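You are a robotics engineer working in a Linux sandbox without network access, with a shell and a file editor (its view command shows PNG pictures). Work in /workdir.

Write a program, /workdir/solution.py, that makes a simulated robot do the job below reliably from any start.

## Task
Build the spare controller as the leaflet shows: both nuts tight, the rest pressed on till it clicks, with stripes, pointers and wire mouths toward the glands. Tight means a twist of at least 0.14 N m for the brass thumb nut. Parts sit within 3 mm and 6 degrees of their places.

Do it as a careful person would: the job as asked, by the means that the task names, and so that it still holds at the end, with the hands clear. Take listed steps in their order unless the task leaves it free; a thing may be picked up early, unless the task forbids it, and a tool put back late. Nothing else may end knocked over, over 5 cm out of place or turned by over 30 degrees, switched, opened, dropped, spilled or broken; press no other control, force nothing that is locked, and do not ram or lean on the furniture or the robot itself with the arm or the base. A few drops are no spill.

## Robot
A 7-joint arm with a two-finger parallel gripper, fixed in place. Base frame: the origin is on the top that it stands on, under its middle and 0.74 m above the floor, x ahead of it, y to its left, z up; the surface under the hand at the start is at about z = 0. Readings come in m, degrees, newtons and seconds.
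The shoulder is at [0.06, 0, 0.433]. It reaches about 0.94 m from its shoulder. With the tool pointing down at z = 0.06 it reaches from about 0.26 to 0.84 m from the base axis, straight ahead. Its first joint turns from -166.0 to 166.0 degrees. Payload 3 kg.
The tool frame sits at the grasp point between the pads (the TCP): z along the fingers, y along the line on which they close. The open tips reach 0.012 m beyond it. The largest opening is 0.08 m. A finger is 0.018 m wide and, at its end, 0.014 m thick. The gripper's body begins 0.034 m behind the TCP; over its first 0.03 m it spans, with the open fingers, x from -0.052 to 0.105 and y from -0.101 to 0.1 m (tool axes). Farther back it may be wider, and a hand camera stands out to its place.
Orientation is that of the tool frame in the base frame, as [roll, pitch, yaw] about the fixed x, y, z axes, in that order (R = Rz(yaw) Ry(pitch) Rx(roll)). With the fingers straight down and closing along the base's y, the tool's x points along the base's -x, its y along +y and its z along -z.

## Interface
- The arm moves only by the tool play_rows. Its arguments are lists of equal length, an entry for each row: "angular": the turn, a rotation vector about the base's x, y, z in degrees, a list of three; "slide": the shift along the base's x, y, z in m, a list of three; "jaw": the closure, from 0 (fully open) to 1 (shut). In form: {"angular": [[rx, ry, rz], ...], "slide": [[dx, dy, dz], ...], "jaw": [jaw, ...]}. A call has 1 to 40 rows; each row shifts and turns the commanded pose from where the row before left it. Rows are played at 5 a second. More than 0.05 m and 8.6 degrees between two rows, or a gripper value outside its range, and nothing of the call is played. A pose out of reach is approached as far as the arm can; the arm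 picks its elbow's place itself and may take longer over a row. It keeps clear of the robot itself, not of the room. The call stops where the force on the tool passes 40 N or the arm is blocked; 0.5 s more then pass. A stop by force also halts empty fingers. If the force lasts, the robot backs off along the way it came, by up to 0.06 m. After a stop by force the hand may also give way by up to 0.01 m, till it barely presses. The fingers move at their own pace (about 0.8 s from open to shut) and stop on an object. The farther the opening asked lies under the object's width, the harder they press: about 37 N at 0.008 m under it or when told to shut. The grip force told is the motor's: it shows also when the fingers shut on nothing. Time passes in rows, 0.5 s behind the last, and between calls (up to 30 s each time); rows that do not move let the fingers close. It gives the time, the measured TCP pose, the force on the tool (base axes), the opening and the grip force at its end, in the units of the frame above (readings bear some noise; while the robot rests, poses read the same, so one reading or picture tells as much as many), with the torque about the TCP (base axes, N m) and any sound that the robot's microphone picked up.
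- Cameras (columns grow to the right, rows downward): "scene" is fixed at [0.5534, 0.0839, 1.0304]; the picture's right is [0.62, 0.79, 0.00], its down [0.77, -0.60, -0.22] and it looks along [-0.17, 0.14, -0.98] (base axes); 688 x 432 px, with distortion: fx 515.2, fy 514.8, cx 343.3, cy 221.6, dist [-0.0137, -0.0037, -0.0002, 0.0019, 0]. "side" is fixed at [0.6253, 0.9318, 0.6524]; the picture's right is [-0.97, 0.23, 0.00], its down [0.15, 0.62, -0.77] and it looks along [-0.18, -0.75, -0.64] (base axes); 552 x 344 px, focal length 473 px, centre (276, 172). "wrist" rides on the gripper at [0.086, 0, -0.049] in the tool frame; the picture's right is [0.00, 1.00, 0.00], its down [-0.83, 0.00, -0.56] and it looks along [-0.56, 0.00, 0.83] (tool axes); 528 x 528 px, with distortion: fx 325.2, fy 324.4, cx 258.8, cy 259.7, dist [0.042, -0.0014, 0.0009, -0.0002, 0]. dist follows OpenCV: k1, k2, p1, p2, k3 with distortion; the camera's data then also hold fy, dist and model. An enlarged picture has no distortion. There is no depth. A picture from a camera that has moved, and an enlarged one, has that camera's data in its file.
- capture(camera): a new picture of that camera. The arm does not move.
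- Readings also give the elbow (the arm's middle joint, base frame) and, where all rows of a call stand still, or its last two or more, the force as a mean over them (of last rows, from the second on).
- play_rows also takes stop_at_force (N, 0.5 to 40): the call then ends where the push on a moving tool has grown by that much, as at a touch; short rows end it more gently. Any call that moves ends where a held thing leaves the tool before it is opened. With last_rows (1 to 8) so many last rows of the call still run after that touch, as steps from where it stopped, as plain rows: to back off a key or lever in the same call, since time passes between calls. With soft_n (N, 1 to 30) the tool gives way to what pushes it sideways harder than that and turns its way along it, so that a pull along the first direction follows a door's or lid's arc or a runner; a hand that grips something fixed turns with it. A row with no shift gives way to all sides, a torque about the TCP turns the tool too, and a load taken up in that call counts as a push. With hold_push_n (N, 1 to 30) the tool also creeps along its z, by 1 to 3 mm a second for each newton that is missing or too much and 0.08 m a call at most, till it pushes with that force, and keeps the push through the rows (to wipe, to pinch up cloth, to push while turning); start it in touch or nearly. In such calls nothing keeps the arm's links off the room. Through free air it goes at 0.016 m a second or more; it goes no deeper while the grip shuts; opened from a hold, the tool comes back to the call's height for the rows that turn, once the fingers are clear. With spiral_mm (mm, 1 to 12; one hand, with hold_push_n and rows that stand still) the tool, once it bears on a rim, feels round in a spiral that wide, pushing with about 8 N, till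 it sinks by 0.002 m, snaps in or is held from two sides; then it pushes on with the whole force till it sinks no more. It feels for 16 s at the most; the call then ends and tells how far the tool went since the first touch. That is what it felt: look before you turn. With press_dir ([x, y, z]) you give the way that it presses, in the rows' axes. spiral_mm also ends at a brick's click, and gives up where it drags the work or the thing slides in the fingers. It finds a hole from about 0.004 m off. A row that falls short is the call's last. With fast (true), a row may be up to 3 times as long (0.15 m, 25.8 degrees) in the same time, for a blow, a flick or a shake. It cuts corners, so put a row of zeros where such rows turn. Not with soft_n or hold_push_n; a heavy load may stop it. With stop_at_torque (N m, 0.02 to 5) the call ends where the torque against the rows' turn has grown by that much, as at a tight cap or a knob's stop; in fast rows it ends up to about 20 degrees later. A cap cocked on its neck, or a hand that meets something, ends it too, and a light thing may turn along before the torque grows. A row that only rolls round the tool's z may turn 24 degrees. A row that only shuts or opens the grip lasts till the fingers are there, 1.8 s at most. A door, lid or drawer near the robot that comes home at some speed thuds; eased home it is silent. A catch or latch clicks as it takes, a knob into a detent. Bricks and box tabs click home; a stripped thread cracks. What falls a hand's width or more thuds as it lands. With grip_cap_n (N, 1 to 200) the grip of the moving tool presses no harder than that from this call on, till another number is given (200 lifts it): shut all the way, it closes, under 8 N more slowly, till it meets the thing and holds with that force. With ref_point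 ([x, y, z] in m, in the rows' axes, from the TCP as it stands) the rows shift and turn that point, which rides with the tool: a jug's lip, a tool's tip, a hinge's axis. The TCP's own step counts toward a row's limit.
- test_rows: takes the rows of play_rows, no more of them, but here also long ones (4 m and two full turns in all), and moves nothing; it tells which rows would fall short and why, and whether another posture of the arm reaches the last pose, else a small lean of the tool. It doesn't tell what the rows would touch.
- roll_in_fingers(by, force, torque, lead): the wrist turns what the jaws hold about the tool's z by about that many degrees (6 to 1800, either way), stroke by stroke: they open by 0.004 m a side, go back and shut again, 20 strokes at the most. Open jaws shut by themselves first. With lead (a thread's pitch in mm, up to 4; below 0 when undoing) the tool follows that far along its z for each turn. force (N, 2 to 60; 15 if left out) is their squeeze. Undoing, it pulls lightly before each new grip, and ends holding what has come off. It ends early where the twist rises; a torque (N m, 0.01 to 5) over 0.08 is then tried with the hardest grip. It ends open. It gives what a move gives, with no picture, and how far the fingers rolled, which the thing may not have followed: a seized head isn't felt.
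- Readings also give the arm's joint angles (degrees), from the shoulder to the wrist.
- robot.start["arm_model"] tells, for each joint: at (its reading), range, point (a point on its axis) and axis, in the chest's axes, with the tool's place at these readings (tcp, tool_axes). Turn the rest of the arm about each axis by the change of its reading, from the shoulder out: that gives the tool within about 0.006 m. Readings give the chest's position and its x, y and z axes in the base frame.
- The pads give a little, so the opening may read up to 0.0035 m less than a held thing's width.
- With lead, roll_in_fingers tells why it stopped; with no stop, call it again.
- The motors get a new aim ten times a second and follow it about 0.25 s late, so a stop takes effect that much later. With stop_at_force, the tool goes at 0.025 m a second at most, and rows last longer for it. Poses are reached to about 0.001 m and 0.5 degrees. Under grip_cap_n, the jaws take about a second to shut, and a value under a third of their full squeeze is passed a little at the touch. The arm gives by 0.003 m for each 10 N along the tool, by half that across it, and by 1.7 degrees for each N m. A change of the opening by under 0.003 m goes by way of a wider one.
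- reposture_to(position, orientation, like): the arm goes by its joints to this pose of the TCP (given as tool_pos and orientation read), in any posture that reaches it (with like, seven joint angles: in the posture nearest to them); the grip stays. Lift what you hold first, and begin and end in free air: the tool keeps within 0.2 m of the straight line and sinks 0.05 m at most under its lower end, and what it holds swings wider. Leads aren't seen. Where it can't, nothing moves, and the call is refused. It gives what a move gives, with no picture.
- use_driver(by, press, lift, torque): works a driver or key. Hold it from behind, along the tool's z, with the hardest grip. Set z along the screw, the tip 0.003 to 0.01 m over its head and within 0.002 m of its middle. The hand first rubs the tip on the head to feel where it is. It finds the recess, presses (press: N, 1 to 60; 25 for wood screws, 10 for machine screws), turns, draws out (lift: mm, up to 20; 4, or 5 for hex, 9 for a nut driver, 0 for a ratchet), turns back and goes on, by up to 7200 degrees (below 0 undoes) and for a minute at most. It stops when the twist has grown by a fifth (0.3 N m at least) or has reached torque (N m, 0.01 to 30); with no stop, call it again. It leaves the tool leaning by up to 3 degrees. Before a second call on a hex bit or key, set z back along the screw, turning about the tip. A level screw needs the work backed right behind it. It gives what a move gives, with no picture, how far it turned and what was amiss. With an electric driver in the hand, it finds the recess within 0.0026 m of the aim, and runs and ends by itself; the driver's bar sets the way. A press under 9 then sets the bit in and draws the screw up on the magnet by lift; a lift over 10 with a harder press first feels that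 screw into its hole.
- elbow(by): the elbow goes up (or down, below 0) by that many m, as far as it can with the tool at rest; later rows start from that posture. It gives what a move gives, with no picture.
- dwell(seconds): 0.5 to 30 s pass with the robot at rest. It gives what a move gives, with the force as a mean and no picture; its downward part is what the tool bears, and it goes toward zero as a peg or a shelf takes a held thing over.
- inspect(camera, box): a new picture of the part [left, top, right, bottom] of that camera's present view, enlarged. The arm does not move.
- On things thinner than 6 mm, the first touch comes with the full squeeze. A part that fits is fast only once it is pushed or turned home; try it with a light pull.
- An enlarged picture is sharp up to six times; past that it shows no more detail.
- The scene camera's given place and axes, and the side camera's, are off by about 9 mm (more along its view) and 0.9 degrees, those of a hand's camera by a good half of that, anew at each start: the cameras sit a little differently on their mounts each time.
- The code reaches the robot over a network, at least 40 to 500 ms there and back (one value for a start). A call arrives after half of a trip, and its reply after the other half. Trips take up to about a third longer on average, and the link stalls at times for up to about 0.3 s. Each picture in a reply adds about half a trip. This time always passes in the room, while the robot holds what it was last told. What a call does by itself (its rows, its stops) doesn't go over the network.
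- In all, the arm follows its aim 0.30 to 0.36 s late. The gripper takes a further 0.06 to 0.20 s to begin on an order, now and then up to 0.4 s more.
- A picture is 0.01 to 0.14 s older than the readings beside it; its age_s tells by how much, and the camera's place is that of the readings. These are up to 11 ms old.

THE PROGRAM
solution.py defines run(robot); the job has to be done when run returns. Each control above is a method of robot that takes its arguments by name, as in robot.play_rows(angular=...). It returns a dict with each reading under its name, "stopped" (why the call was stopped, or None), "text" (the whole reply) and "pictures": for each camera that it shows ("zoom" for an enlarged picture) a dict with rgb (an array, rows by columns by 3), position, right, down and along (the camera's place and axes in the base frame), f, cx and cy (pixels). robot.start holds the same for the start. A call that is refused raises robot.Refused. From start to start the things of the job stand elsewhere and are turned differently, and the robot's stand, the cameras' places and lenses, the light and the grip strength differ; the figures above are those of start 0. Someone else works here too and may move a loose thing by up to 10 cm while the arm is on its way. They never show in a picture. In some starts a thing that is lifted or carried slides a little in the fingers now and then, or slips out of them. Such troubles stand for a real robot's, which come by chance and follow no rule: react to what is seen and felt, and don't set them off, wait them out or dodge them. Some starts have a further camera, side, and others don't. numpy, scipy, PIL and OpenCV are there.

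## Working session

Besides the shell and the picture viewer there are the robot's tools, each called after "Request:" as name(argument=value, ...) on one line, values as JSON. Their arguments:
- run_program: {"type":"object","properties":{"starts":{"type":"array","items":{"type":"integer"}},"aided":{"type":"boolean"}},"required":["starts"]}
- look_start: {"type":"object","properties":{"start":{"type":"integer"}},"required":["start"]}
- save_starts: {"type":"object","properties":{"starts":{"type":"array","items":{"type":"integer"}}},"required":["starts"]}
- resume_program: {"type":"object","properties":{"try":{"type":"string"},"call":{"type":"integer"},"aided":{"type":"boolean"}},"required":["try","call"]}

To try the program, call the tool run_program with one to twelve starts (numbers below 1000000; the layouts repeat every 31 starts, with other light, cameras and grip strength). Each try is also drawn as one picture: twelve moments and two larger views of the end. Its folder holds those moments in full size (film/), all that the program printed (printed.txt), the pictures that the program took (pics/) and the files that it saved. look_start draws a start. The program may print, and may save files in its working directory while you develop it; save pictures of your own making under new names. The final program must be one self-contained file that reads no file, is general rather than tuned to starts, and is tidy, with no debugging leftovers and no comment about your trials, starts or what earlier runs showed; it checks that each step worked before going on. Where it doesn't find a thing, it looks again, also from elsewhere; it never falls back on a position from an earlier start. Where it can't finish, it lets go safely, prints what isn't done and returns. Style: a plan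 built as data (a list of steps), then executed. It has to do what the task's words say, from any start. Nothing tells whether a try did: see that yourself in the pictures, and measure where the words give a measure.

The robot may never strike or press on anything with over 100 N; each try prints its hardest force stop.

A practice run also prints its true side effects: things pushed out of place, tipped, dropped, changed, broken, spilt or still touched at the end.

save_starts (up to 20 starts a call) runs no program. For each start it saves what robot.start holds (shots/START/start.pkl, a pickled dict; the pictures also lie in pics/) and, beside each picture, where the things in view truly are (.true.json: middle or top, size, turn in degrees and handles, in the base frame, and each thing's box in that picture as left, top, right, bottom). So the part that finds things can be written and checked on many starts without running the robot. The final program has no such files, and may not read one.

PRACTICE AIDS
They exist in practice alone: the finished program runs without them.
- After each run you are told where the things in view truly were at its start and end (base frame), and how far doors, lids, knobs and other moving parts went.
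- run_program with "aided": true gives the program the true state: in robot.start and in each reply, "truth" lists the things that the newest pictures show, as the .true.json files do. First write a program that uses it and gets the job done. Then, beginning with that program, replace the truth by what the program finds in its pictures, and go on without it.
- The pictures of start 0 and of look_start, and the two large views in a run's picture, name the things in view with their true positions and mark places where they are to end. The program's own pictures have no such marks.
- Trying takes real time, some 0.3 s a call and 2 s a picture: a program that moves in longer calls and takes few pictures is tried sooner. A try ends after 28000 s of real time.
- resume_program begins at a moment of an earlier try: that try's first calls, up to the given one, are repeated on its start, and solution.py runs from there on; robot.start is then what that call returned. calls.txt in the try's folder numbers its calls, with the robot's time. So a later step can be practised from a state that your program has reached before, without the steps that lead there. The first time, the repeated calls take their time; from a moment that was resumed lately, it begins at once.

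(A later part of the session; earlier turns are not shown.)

```bash
cd /workdir; ls; ls src dev; wc -l src/*.py; cat mk; cat src/01*.py src/02*.py
```

```text
dev
mk
pics
res
runs
shots
solution.py
src
start0
tab.py
dev:
M0.npy
M0t.npy
a1.py
a2.py
a3.py
ba.py
c1.py
c2.py
d.py
e.py
g1.py
g2.py
h1.py
h2.py
hook.py
k1.py
m1.py
m2.py
m3.py
m4.py
mont.py
mount0.npy
o1.py
p1.py
pic.py
pl.py
pl2.py
q1.py
q2.py
s1.py
s2.py
show
st
st.py
t1.py
tools.py
v1.py
v10.py
v11.py
v12.py
v2.py
v3.py
v4.py
v5.py
v6.py
v7.py
v8.py
v9.py
w1.py
w2.py
w3.py
w4.py
w5.py
w6.py
x0.py
x1.py

src:
01_geom.py
02_models.py
03_view.py
04_world.py
05_kinematics.py
06_arm.py
07_colour.py
08_scene.py
09_grasps.py
10_skills.py
11_plan.py
   218 src/01_geom.py
   123 src/02_models.py
   178 src/03_view.py
    66 src/04_world.py
    72 src/05_kinematics.py
   149 src/06_arm.py
   330 src/07_colour.py
   327 src/08_scene.py
   255 src/09_grasps.py
   201 src/10_skills.py
   126 src/11_plan.py
  2045 total
#!/bin/sh
cat src/*.py "$@" > solution.py
import contextlib
import functools
import itertools
import re
from types import SimpleNamespace

import cv2
import numpy as np
from scipy.optimize import least_squares
from scipy.spatial.transform import Rotation

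# ---------------------------------------------------------------- geometry
# Lengths are in mm and angles in degrees. A pose is a 4 x 4 matrix.

X, Y, Z = np.eye(3)


def unit(v):
    return v / np.maximum(np.linalg.norm(v, axis=-1, keepdims=True), 1e-12)


def shift(*xyz):
    pose = np.eye(4)
    pose[:3, 3] = np.hstack(xyz)
    return pose


def turn(rotvec):
    pose = np.eye(4)
    pose[:3, :3] = cv2.Rodrigues(np.radians(np.asarray(rotvec, float)))[0]
    return pose


def inverse(pose):
    return np.linalg.inv(pose)


def apply(pose, points):
    return np.asarray(points) @ pose[:3, :3].T + pose[:3, 3]


def nudged(pose, twist):
    """The pose shifted by twist[:3] and turned about its own origin by twist[3:]."""
    moved = turn(twist[3:]) @ pose
    moved[:3, 3] = pose[:3, 3] + twist[:3]
    return moved


def twist_between(a, b):
    """The twist with which nudged() takes pose a to pose b."""
    rotvec = Rotation.from_matrix(b[:3, :3] @ a[:3, :3].T).as_rotvec(degrees=True)
    return np.r_[b[:3, 3] - a[:3, 3], rotvec]


def gap(a, b):
    """The distance and the angle between two poses."""
    twist = twist_between(a, b)
    return np.linalg.norm(twist[:3]), np.linalg.norm(twist[3:])


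def angle(u, v):
    return np.degrees(np.arccos(np.clip(unit(u) @ unit(v), -1, 1)))


def heading(v):
    return np.degrees(np.arctan2(v[1], v[0]))


def flat(x, y, yaw, z=0.0):
    return shift(x, y, z) @ turn(Z * yaw)


class Solid:
    """A convex prism: an anticlockwise outline drawn from z0 to z1, then placed."""

    def __init__(self, outline, z0, z1, paint, place=None, taper=1.0, bevel=0.0):
        outline = np.asarray(outline, float)
        count, middle = len(outline), outline.mean(0)
        low = np.c_[outline, np.full(count, z0)]
        high = np.c_[middle + (outline - middle) * taper, np.full(count, z1)]
        self.corners = apply(np.eye(4) if place is None else place, np.r_[low, high])
        self.paint, self.bevel = paint, bevel
        self.shade = {"white": 1, "black": -1}.get(paint, 0) * (z1 - z0 < 0.1)  # of a mark against its face
        ring = [(i, (i + 1) % count) for i in range(count)]
        self.faces = [[i, j, j + count, i + count] for i, j in ring]
        self.faces += [list(range(count))[::-1], list(range(count, 2 * count))]
        a, b, c = (self.corners[[face[k] for face in self.faces]] for k in range(3))
        self.normals = unit(np.cross(b - a, c - b))
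        self.offsets = (self.normals * a).sum(1)
        # Each edge: its two corners, then the two faces that meet in it.
        self.edges = np.array([edge for i, j in ring for edge in (
            (i, j, i, count), (i + count, j + count, i, count + 1), (j, j + count, i, j))])


def oblong(x, y, width, depth, radius=0.0):
    signs = np.array([(1, 1), (-1, 1), (-1, -1), (1, -1)])
    corners = (x, y) + signs * (width / 2 - radius, depth / 2 - radius)
    if not radius:
        return corners
    arcs = np.radians(90 * np.arange(4)[:, None] + np.linspace(0, 90, 5))
    return (corners[:, None] + radius * np.stack([np.cos(arcs), np.sin(arcs)], -1)).reshape(-1, 2)


def circle(x, y, diameter, sides=24):
    around = np.radians(np.arange(sides) * 360 / sides)
    return (x, y) + diameter / 2 * np.c_[np.cos(around), np.sin(around)]


def ring(middle, diameter, count=12):
    return middle + np.c_[circle(0, 0, diameter, count), np.zeros(count)]


def block(x, y, width, depth, z0, z1, paint, **more):
    return Solid(oblong(x, y, width, depth), z0, z1, paint, **more)


def post(x, y, diameter, z0, z1, paint, sides=24, **more):
    return Solid(circle(x, y, diameter, sides), z0, z1, paint, **more)


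def mark(outline, z, paint, place=None):
    """A flat patch on a face."""
    return Solid(outline, z - 0.01, z + 0.03, paint, place)


class Shape:
    """A thing made of solids, with sample points on its edges and faces, that far apart."""

    def __init__(self, solids, spacing=1.0):
        self.solids, self.spacing = solids, spacing
        self.corners = np.concatenate([s.corners for s in solids])
        self.low, self.high = self.corners.min(0), self.corners.max(0)
        self.middle = (self.low + self.high) / 2
        self.radius = np.linalg.norm(self.corners - self.middle, axis=1).max()
        self.middles = np.array([s.corners.mean(0) for s in solids])
        self.radii = np.array([np.linalg.norm(s.corners - s.corners.mean(0), axis=1).max() for s in solids])

    def distance(self, points, most=1e3, paint=None):
        """A lower bound of each point's distance (in the shape's frame), told up to most."""
        distances = np.full(len(points), float(most))
        close = np.flatnonzero(np.abs(points - self.middle).max(1, initial=0) < self.radius + most)
        points = points[close]
        for solid in self.solids:
            if paint in (None, solid.paint):
                boxed = (points > solid.corners.min(0) - most) & (points < solid.corners.max(0) + most)
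                near = np.flatnonzero(boxed.all(1))
                outside = (points[near] @ solid.normals.T - solid.offsets).max(1)
                distances[close[near]] = np.minimum(distances[close[near]], outside)
        return distances

    def hides(self, points, eye):
        """Which of the points (in the shape's frame) it hides from the eye."""
        hidden, rays = np.zeros(len(points), bool), eye - points
        lengths, offs = np.linalg.norm(rays, axis=1), eye - self.middles
        passes = (offs ** 2).sum(1, keepdims=True) - (offs @ rays.T / lengths) ** 2 < self.radii[:, None] ** 2
        for solid, passing in zip(self.solids, passes):
            near = np.flatnonzero(passing & ~hidden)
            if len(near):
                room, rate = solid.offsets[:, None] - solid.normals @ points[near].T, solid.normals @ rays[near].T
                reached = room / np.where(np.abs(rate) < 1e-9, 1e-9, rate)
                enter = np.where(rate <= -1e-9, reached, 0).max(0)
                leave = np.where(rate > -1e-9, reached, 1).min(0)
                hidden[near] = (leave - enter) * lengths[near] > 0.02
        return hidden

    def edges(self):
        """Samples along the edges, less those where two solids of one paint lie flush."""
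        ends = np.concatenate([s.corners[s.edges[:, :2]] for s in self.solids])
        sides = np.concatenate([s.normals[s.edges[:, 2:]] for s in self.solids])
        owners = [s for s in self.solids for _ in s.edges]
        lengths = np.linalg.norm(ends[:, 1] - ends[:, 0], axis=1)
        sharp = (sides[:, 0] * sides[:, 1]).sum(1) < 0.8
        counts = np.diff(np.round(np.r_[0, np.cumsum(lengths * (lengths > 0.1))] / self.spacing)).astype(int)
        edge = np.repeat(np.arange(len(counts)), counts)
        part_way = np.concatenate([(np.arange(n) + 1) / (n + 1) for n in counts])
        points = ends[edge, 0] + (ends[edge, 1] - ends[edge, 0]) * part_way[:, None]
        paints = np.array([s.paint for s in owners])[edge]
        keep = np.ones(len(edge), bool)
        for paint in set(paints):
            own = np.flatnonzero((paints == paint) & sharp[edge])
            a, b = 0.3 * sides[edge[own]].transpose(1, 0, 2)
            before, behind, beyond = (self.distance(points[own] + by, 1, paint) < 0 for by in (a - b, b - a, a + b))
            keep[own] = ~((before != behind) & ~beyond)
        edge = edge[keep]
        return SimpleNamespace(points=points[keep], tangents=unit(ends[edge, 1] - ends[edge, 0]), sides=sides[edge],
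                               sharp=sharp[edge], bevels=np.array([s.bevel for s in owners])[edge],
                               shades=np.array([s.shade for s in owners])[edge])

    def edges_seen(self, eye):
        """The visible edge samples: their places, tangents, ways outward across the view and shades."""
        edges = self.edges
        sight = unit(eye - edges.points)
        facing = np.einsum("nkj,nj->nk", edges.sides, sight) > 0
        outline = facing[:, 0] != facing[:, 1]
        across = np.cross(edges.tangents, sight)
        seen = (outline | facing.all(1) & edges.sharp) & (np.linalg.norm(across, axis=1) > 0.25)
        points, outward, across = edges.points[seen], edges.sides[seen].sum(1), unit(across[seen])
        sideways = np.where(edges.shades[seen, None], edges.sides[seen, 0], outward)
        across *= np.where((across * sideways).sum(1) < 0, -1, 1)[:, None]
        clear = ~self.hides(points + 0.12 * unit(outward), eye)
        rounding = np.where(outline[seen, None], across, unit(outward)) - outward
        points = points + (edges.bevels * edges.sharp)[seen, None] * rounding
        return points[clear], edges.tangents[seen][clear], across[clear], edges.shades[seen][clear]

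    @functools.cache
    def skin(self, spacing):
        """Samples spread evenly over the open faces, with their normals and paints."""
        fans = [(s.corners[[face[0], b, c]], normal, s.paint) for s in self.solids
                for face, normal in zip(s.faces, s.normals) for b, c in zip(face[1:], face[2:])]
        corners, normals, paints = map(np.array, zip(*fans))
        areas = np.linalg.norm(np.cross(corners[:, 1] - corners[:, 0], corners[:, 2] - corners[:, 0]), axis=1) / 2
        fan = np.searchsorted(np.cumsum(areas), np.arange(0.5 * spacing ** 2, areas.sum(), spacing ** 2))
        shares = np.arange(1, len(fan) + 1)[:, None] * (0.7548777, 0.5698403) % 1
        shares = np.where(shares.sum(1, keepdims=True) > 1, 1 - shares, shares)
        points = corners[fan, 0] + np.einsum("nk,nkj->nj", shares, corners[fan, 1:] - corners[fan, :1])
        free = self.distance(points + 0.015 * normals[fan], 1) > 0
        return SimpleNamespace(points=points[free], normals=normals[fan][free], paints=paints[fan][free])


# ---------------------------------------------------------------- the things of the job
# Case and board share a frame: x along the long side, the glands toward -y.
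# A part's origin is where it bears on its seat, with z up and its marked side toward -y.

FRONT = turn(X * 90)  # stands an outline up, facing -y
PIN = 7.4  # the length of pins, blades and plug feet
FLOOR, RIM, WALL = 8.0, 25.5, 65.0  # the case's inner level, its height, and half its depth
POST = 16.0  # the board's level in the case
STUDS = ((-72, 36), (72, -14))
SOCKET = 10.0  # the sockets' level on the board
WAY = 7.62  # the plugs' pitch


def pair(x, y, apart, width, depth, z, paint):
    return [mark(oblong(x + side * apart, y, width, depth), z, paint) for side in (-1, 1)]


def pins(apart, width, depth, paint):
    return [block(side * apart, 0, width, depth, -PIN, 0, paint) for side in (-1, 1)]


def case_solids():
    outer, inner = oblong(0, 0, 191.7, 129.8, 9.2), oblong(0, 0, 185.2, 123.2, 6.7)
    solids = [Solid([outer[k - 1], outer[k], inner[k], inner[k - 1]], 3, RIM, "pale") for k in range(len(outer))]
    solids.append(Solid(inner, 3, FLOOR, "pale"))
    for x, y in STUDS + ((-72, -42), (72, -42), (72, 42), (0, 36), (0, -36), (40, 0), (-40, 0)):
        solids.append(post(x, y, 11, FLOOR, POST - 0.2, "pale", 16, taper=0.8))
    solids += [post(x, y, 5, POST - 1, 30.5, "steel", 12) for x, y in STUDS]
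    for side in (-1, 1):
        solids += [block(105 * side, 0, 22, 43.4, 0, 4.3, "pale"), post(107.4 * side, 0, 8.7, 4, 9, "steel", 12)]
    return solids + [post(x, 13.7, 19, WALL - 1, WALL + 18.5, "black", 12, place=FRONT) for x in (-50, -12, 32)]


def board_solids():
    solids = [block(0, 0, 166, 104, 0, 2, "blue")]
    for x, y in STUDS:
        solids += [mark(circle(x, y, 13.5), 2, "steel"), mark(circle(x, y, 6.6), 2.02, "any")]
    for x in (-36, -4):
        solids += [block(x, 32.7, 22, 17.6, 2, SOCKET, "black"), mark(oblong(x, 25.3, 8.1, 2.7), SOCKET, "white")]
        solids += pair(x, 33, 5, 4.9, 4.9, SOCKET, "black")
    solids += [block(-52, -2.2, 25, 18.5, 2, SOCKET, "black")] + pair(-52, -2, 6, 8.7, 4.1, SOCKET, "black")
    solids += [block(38, -0.1, 30.6, 11.2, 2, SOCKET, "black")] + pair(38, 0, 8, 10.8, 4.2, SOCKET, "black")
    for x, ways in ((-50, 2), (-12, 3), (32, 4)):
        solids.append(block(x, -36, ways * WAY + 3.2, 13, 2, SOCKET, "green"))
        solids.append(mark(oblong(x, -36, ways * WAY - 0.6, 9.2), SOCKET, "any"))
    for x in (34, 66):
        solids += [block(x, 34, 12, 12, 2, 9.7, "blue"), post(x, 34, 5, 9.7, 20, "steel", 12)]
    return solids + [block(5 * fin, 1, 2, 18, 2, 26, "steel") for fin in range(-3, 4)]


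def short_holder_solids():
    solids = [block(0, 0, 156, 48, 0, 5, "grey", bevel=1)]
    for x in (-55, 0):
        solids += [block(x, 0, 27, 22, 5, 14, "grey")] + pair(x, 0, 5, 4.2, 4.2, 14, "any")
    return solids + [block(55, 0, 30, 23, 5, 14, "grey")] + pair(55, 0, 6, 8.2, 3.5, 14, "any")


def long_holder_solids():
    solids = [block(0, 0, 204, 48, 0, 5, "grey", bevel=1), block(-78, 0, 35, 16, 5, 14, "grey")]
    for x, ways in ((-25.75, 2), (22.5, 3), (78.5, 4)):
        solids += [block(x, 0, ways * WAY + 7.1, 17, 5, 14, "grey"), mark(oblong(x, 0, ways * WAY + 0.9, 10), 14, "any")]
    return solids + pair(-78, 0, 8, 10, 3.4, 14, "any")


def capacitor_solids():
    around = np.radians(np.linspace(-116, -64, 4))
    arc = np.c_[np.cos(around), np.sin(around)]
    stripe = Solid(np.r_[11.2 * arc, 9.2 * arc[[-1, 0]]], 0.9, 34.1, "white", bevel=0.3)
    body = post(0, 0, 21.8, 0, 34, "black", bevel=1, place=turn(Z * 7.5))
    return [body, stripe, mark(circle(0, 0, 17.2), 34, "steel")] + pins(5, 2, 2, "steel")


def plug_solids(ways):
    solids = [block(0, 0, ways * WAY + 0.7, 14, 0, 17, "green", bevel=0.6),
              block(0, 0, ways * WAY - 1.2, 8, -PIN, 0, "green")]
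    for x in (np.arange(ways) - (ways - 1) / 2) * WAY:
        solids += [mark(circle(x, 0.7, 5.4, 16), 17, "steel"), mark(oblong(x, 7.3, 5.1, 5.1), 7, "black", FRONT)]
    return solids


class Kind:
    """A sort of thing: its shape and chief paint, and for a part the size of its body.

    alike is the least turn about z after which it looks the same, bulk what the hand keeps clear of,
    handle the middle and size of what the pads bear on, and entry how far it goes into or onto its seat."""

    def __init__(self, name, solids, paint, size=None, alike=360, is_round=False, spacing=0.8, bulk=None,
                 handle=None, entry=PIN):
        self.name, self.paint, self.size, self.alike, self.is_round = name, paint, size, alike, is_round
        self.shape, self.bulk, self.entry = Shape(solids, spacing), bulk or solids, entry
        self.centre = Z * size[2] / 2 if size else self.shape.middle
        self.handle = np.array(handle or (self.centre, size or 3 * [0]), float)
        self.pins = self.shape.corners[self.shape.corners[:, 2] < -1]


CASE = Kind("case", case_solids(), "pale", spacing=2.0)
CASE_BLOCK = Shape([Solid(oblong(0, 0, 191.7, 129.8, 9.2), 3, RIM, "not wood"), block(0, 0, 232, 43.4, 0, 4.3, "not wood")]
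                   + [post(x, 13.7, 19, WALL - 1, WALL + 17, "not wood", 8, place=FRONT) for x in (-50, -12, 32)])
BOARD = Kind("circuit board", board_solids(), "blue", spacing=1.5, handle=((0, 1, 14), (32, 18, 24)), entry=14.5)
SHORT_HOLDER = Kind("short holder", short_holder_solids(), "grey", spacing=1.5)
LONG_HOLDER = Kind("long holder", long_holder_solids(), "grey", spacing=1.5)
LEAFLET = Kind("leaflet", [block(0, 151, 422, 302, -1, 0, "not wood", place=turn(X * 61))], "not wood", spacing=5.0,
               bulk=[block(0, 100 + 0.277 * z, 426, 200 - 0.554 * z, 0, z + 7, "any") for z in range(0, 264, 7)]
               + [block(0, 680, 3000, 1000, 0, 1000, "any")])  # with the wall behind it
PLATE = Kind("robot's plate", [block(-26, 42.5, 346, 345, 68, 102, "not wood"), post(0, 0, 270, 0, 68, "not wood", 16)], "not wood")

CAPACITOR = Kind("capacitor", capacitor_solids(), "black", (22, 22, 34), is_round=True)
RELAY = Kind("relay", [block(0, 0, 24, 18, 0, 25, "orange", bevel=0.7)] + pins(6, 6, 1.4, "brass"),
             "orange", (24, 18, 25), alike=180)
FUSE = Kind("fuse", [block(0, 0, 28, 8.2, 0, 18, "yellow", bevel=0.6), block(0, 0, 29.2, 9.2, 18, 21, "yellow", bevel=0.5)]
            + pins(8, 8, 1.4, "steel"), "yellow", (29.2, 9.2, 21), alike=180, handle=((0, 0, 19.5), (29.2, 9.2, 3)))
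PLUGS = {ways: Kind(f"{ways}-way plug", plug_solids(ways), "green", (ways * WAY + 0.7, 14, 17)) for ways in (2, 3, 4)}
KNOB = Kind("knob", [post(0, 0, 16.2, 0, 15.3, "black"), post(0, 0, 14.4, 14, 16.8, "black"),
                     mark(oblong(0, -3.6, 1.5, 7.3), 16.8, "white"), mark(oblong(0, 8.5, 1.5, 15), 8.2, "white", FRONT)],
            "black", (15.6, 15.6, 16.8), is_round=True, spacing=0.6, handle=((0, 0, 7.7), (16.2, 16.2, 15.3)), entry=9.5)
NUT = Kind("thumb nut", [post(0, 0, 11.7, 0, 9, "brass"), post(0, 0, 18.8, 9, 19, "brass", bevel=0.7),
                         mark(circle(0, 0, 5.9), 19, "black")],
           "brass", (19, 19, 19), alike=0, is_round=True, handle=((0, 0, 14), (18.8, 18.8, 10)), entry=12.5)
PARTS = {CAPACITOR: 2, RELAY: 1, FUSE: 1, PLUGS[2]: 1, PLUGS[3]: 1, PLUGS[4]: 1, KNOB: 2, NUT: 2}
FLAT_THINGS = {BOARD: 70, LONG_HOLDER: 40, SHORT_HOLDER: 40}  # with the width of a patch of their paint
HOLDERS = {CAPACITOR: (SHORT_HOLDER, (-55, 0)), RELAY: (SHORT_HOLDER, (55,)), FUSE: (LONG_HOLDER, (-78,))}
```

```bash
cd /workdir; cat src/03*.py src/04*.py
```

```text
# ---------------------------------------------------------------- pictures and edge fitting

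def camera_pose(picture):
    pose = shift(1000 * np.asarray(picture["position"]))
    axes = np.stack([picture[name] for name in ("right", "down", "along")], 1)
    pose[:3, :3] = Rotation.from_matrix(axes).as_matrix()
    return pose


class View:
    """One picture without distortion, taken from that tool pose by a camera on that mount."""

    def __init__(self, picture, tool, mount):
        self.rgb, self.focus = picture["rgb"], float(picture["f"])
        self.centre = np.array([picture["cx"], picture["cy"]], float)
        self.size = np.array(self.rgb.shape[1::-1])
        self.usable = np.full(self.rgb.shape[:2], 255, np.uint8)
        self.lens = np.array([[self.focus, 0, self.centre[0]], [0, self.focus, self.centre[1]], Z])
        if "dist" in picture:
            real = self.lens.copy()
            real[1, 1] = picture.get("fy", self.focus)
            self.rgb, self.usable = (cv2.undistort(image, real, np.asarray(picture["dist"], float), None, self.lens)
                                     for image in (self.rgb, self.usable))
        self.usable = cv2.erode(self.usable // 255, np.ones((7, 7), np.uint8), borderValue=0)
        self.tool, self.pose = tool, tool @ mount
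        self.paint_odds = self.range = None

    @property
    def eye(self):
        return self.pose[:3, 3]

    def project(self, points):
        seen = (points - self.eye) @ self.pose[:3, :3]
        return self.centre + self.focus * seen[..., :2] / np.maximum(seen[..., 2:], 1.0)

    def rays(self, pixels):
        pixels = (np.asarray(pixels, float) - self.centre) / self.focus
        return unit(np.concatenate([pixels, np.ones_like(pixels[..., :1])], -1) @ self.pose[:3, :3].T)

    def on_level(self, pixels, z):
        rays = self.rays(pixels)
        return self.eye + rays * (z - self.eye[2]) / np.minimum(rays[..., 2:], -1e-3)

    def read(self, image, points):
        """An image's values where the points appear; those beyond it get its border's."""
        columns, rows = np.moveaxis(np.clip(self.project(points) + 0.5, 0, self.size - 1).astype(int), -1, 0)
        return image[rows, columns]

    def shows(self, points):
        return self.read(self.usable, points) > 0

    def covered(self, solids, pose, grown=0):
        """The pixels that these solids cover, and so many more around them."""
        mask = np.zeros_like(self.usable)
        for solid in solids:
            corners = apply(pose, solid.corners)
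            if ((corners - self.eye) @ self.pose[:3, 2]).max() > 0:
                outline = np.clip(self.project(corners), -2e4, 2e4).round().astype(np.int32)
                cv2.fillConvexPoly(mask, cv2.convexHull(outline), 1)
        return cv2.dilate(mask, np.ones((2 * round(grown) + 1,) * 2, np.uint8)) > 0

    def scale(self, point):
        """Pixels for each mm at that point."""
        return self.focus / max((point - self.eye) @ self.pose[:3, 2], 1.0)

    def blurred(self, sigma):
        return self.blur_level(max(0, round(2 * np.log2(max(sigma, 0.1) / 0.7))))

    @functools.lru_cache(12)
    def blur_level(self, level):
        return cv2.GaussianBlur(self.rgb.astype(np.float32), (0, 0), 0.7 * 2 ** (level / 2))


def sample(image, pixels):
    """The image's values at a two-dimensional array of pixel places."""
    return cv2.remap(image, pixels.astype(np.float32), None, cv2.INTER_LINEAR, borderMode=cv2.BORDER_REPLICATE)


CONTRASTS = np.array([[0.58, 2, 0], [0.58, -2, 2], [0.58, 0, -2]])  # a change of hue counts more than a shadow


class EdgeSearch:
    """The colour steps that a view shows beside the edges of a placed shape."""

    def __init__(self, view, shape, pose, reach, others=()):
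        self.view = view
        points, tangents, across, shades = shape.edges_seen(apply(inverse(pose), view.eye))
        world = apply(pose, points)
        keep = view.shows(world)
        for other, place in others:
            back = inverse(place)
            keep &= ~other.hides(apply(back, world), apply(back, view.eye))
        self.points, world = points[keep], world[keep]
        self.across = across[keep] @ pose[:3, :3].T
        self.levels, self.strength = np.zeros((2, len(world), 1))
        if not len(world):
            return
        scale = view.scale(world.mean(0))
        step = max(reach / 12, 0.7 / scale)
        count = int(np.ceil(reach / step)) + 2
        steps = step * np.arange(-count, count + 1)
        line = world[:, None] + self.across[:, None] * steps[:, None]
        along = (tangents[keep] @ pose[:3, :3].T)[:, None] * max(0.3, 1.5 / scale)
        image = view.blurred(0.6 * step * scale)
        colours = sum(sample(image, view.project(line + k * along)) for k in (-1, 0, 1)) / 3
        rise = np.linalg.norm((colours[:, 2:] - colours[:, :-2]) @ CONTRASTS, axis=2)
        contrast = (rise / (colours[:, 1:-1].mean(2) + 40))[:, 1:-1]
        before, here, after = rise[:, :-2], rise[:, 1:-1], rise[:, 2:]
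        peak = (here > before) & (here >= after) & view.shows(line[:, 2:-2])
        peak &= (colours[:, 3:-1] - colours[:, 1:-3]).sum(2) * shades[keep, None] <= 0
        fraction = 0.5 * (before - after) / np.minimum(before - 2 * here + after, -1e-6)
        self.strength = peak * contrast ** 2 / (contrast ** 2 + 0.07 ** 2)
        self.strength *= np.sqrt(contrast / (contrast + 0.3))
        self.levels = (world * self.across).sum(1)[:, None] + steps[2:-2] + step * fraction * peak

    def match(self, world, width):
        """For each sample at its present place: the way to the best step, and its weight."""
        misses = self.levels - (world * self.across).sum(1)[:, None]
        weights = self.strength / (1 + (misses / width) ** 2) ** 2
        best = np.arange(len(world)), weights.argmax(1)
        return misses[best], weights[best]

    def slopes(self, world, origin):
        """How the samples move across their edges under a twist about the origin."""
        return np.c_[self.across, np.radians(np.cross(world - origin, self.across))]


def fit_edges(shape, pose, views, reaches, spread=(5, 5, 5, 20, 20, 20), axes=None, others=()):
    """Refine a pose on the views' edges, within the spread (along the axes) of the guess.

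    Each view may be shifted a little against the rest. Returns the pose and each edge sample's support."""
    axes = np.kron(np.eye(2), np.eye(3) if axes is None else axes)
    prior = axes @ np.diag(np.asarray(spread, float) ** -2) @ axes.T
    guess, supports, offsets = pose, [], np.zeros((len(views), 3))
    for reach in reaches:
        searches = [EdgeSearch(view, shape, shift(by) @ pose, reach, others) for view, by in zip(views, offsets)]
        for width in reach * np.array([0.8, 0.6, 0.45, 0.35, 0.3]):
            stiffness = np.repeat([0.03 * len(search.points) / width ** 2 + 10 for search in searches], 3)
            normal = np.diag(np.r_[np.zeros(6), stiffness])
            normal[:6, :6] = prior
            pull, supports = np.r_[prior @ twist_between(pose, guess), -stiffness * offsets.ravel()], []
            for search, by, own in zip(searches, offsets, np.eye(len(views))):
                world = apply(pose, search.points) + by
                misses, weights = search.match(world, width)
                slopes = np.c_[search.slopes(world, pose[:3, 3]), np.kron(own, search.across)]
                normal += slopes.T * weights @ slopes / width ** 2
                pull += slopes.T @ (weights * misses) / width ** 2
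                supports.append(weights)
            step = np.linalg.solve(normal, pull)
            pose, offsets = nudged(pose, step[:6]), offsets + step[6:].reshape(-1, 3)
    return pose, np.concatenate([[0.0], *supports])


def fit_mount(shape, pose, views, mount, nominal, reaches, spread):
    """Refine the hand camera's mount together with the pose of a thing that all views show."""
    prior, guess, support = np.diag(np.r_[spread, [8] * 3, [1] * 3].astype(float) ** -2), pose, 0.0
    for reach in reaches:
        searches = [EdgeSearch(view, shape, pose, reach) for view in views]
        for width in reach * np.array([0.8, 0.6, 0.45, 0.35, 0.3]):
            normal, supports = prior.copy(), []
            pull = prior @ np.r_[twist_between(pose, guess), twist_between(mount, nominal)]
            for search in searches:
                view = search.view
                world = apply(view.pose @ inverse(view.tool @ mount) @ pose, search.points)
                misses, weights = search.match(world, width)
                slopes = np.c_[search.slopes(world, pose[:3, 3]),
                               -search.slopes(world, view.eye) @ np.kron(np.eye(2), view.tool[:3, :3])]
                normal += slopes.T * weights @ slopes / width ** 2
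                pull += slopes.T @ (weights * misses) / width ** 2
                supports.append(weights)
            step = np.linalg.solve(normal, pull)
            pose, mount = nudged(pose, step[:6]), nudged(mount, step[6:])
        support = np.concatenate(supports).mean()
        for view in views:
            view.pose = view.tool @ mount
    return pose, mount, support


# ---------------------------------------------------------------- the hand and the room

TIP = 12.3  # how far the fingers reach beyond the TCP
SIDEWAYS = np.eye(4)[:, [1, 2, 0, 3]]  # draws an outline in y and z along x
FINGER = Shape([block(0, 7, 18, 14, -6, TIP, "any"),
                Solid([(0, -36), (26, -36), (26, -23), (14, -6), (0, -6)], -10.5, 10.5, "any", SIDEWAYS)], 4)
PALM = Shape([block(0, 0, 48, 202, -50, -34, "any"), block(0, 0, 64, 204, -110, -46, "any"),
              block(-42, 0, 24, 30, -86, -48, "any"), post(0, 0, 110, -240, -110, "any", 8),
              Solid([(60, -72), (98, -47), (115, -70), (80, -100), (30, -100)][::-1], -25, 25, "any", FRONT)], 14)


def hull_points(shape):
    return np.r_[shape.corners, shape.edges.points, shape.skin(1.3 * shape.spacing).points]


FINGER_POINTS, PALM_POINTS = hull_points(FINGER), hull_points(PALM)


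def finger_points(opening):
    one = FINGER_POINTS + Y * opening / 2
    return np.r_[one, one * (1, -1, 1)]


def carried(poses, points):
    """The points under each pose of a batch."""
    poses = np.asarray(poses, np.float32)
    return (poses[..., :3, :] @ np.float32(np.c_[points, np.ones(len(points))].T)).swapaxes(-1, -2)


def hand_points(opening):
    return np.r_[PALM_POINTS, finger_points(opening)]


class Terrain:
    """The heights of placed solids over the table, in cells of 1 mm."""

    CORNER, CELLS = (-400, -1100), (2200, 1550)

    def __init__(self, placed, ground=0):
        self.heights = np.zeros(self.CELLS, np.int16)  # in tenths of a mm
        outlines = [apply(pose, solid.corners) for solids, pose in placed for solid in solids]
        for corners in sorted(outlines, key=lambda corners: corners[:, 2].max()):
            hull = cv2.convexHull(np.round(16 * (corners[:, :2] - self.CORNER)).astype(np.int32))
            cv2.fillConvexPoly(self.heights, hull, 10 * float(corners[:, 2].max()), shift=4)
        np.maximum(self.heights, 10 * np.int16(ground), out=self.heights)

    def under(self, points, margin):
        """The least heights at these places that keep that margin from everything."""
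        columns, rows = (np.clip(points[..., k] - (self.CORNER[k] - 0.5), 0, self.CELLS[1 - k] - 1).astype(np.int32) for k in (0, 1))
        if not rows.size:
            return np.zeros(rows.shape)
        top, left = max(0, rows.min() - margin), max(0, columns.min() - margin)
        window = self.heights[top:rows.max() + margin + 1, left:columns.max() + margin + 1]
        form = cv2.getStructuringElement(cv2.MORPH_ELLIPSE if margin < 7 else cv2.MORPH_RECT, (2 * margin + 1,) * 2)
        heights = cv2.dilate(window, form).take((rows - top) * window.shape[1] + columns - left) * np.float32(0.1)
        return heights + np.where((heights > 0) | (margin >= 7), np.float32(margin), np.float32(0.8))

    def depth(self, points, margin):
        """How deep each set of points comes within that margin of anything; 0 if it stays clear."""
        return np.maximum(0, (self.under(points, margin) - points[..., 2]).max(-1))

    def sunk(self, poses, points, margin):
        """That depth for the same points under each pose of a batch."""
        return np.concatenate([self.depth(carried(some, points), margin) for some in np.array_split(poses, 1 + len(poses) // 200)])
```

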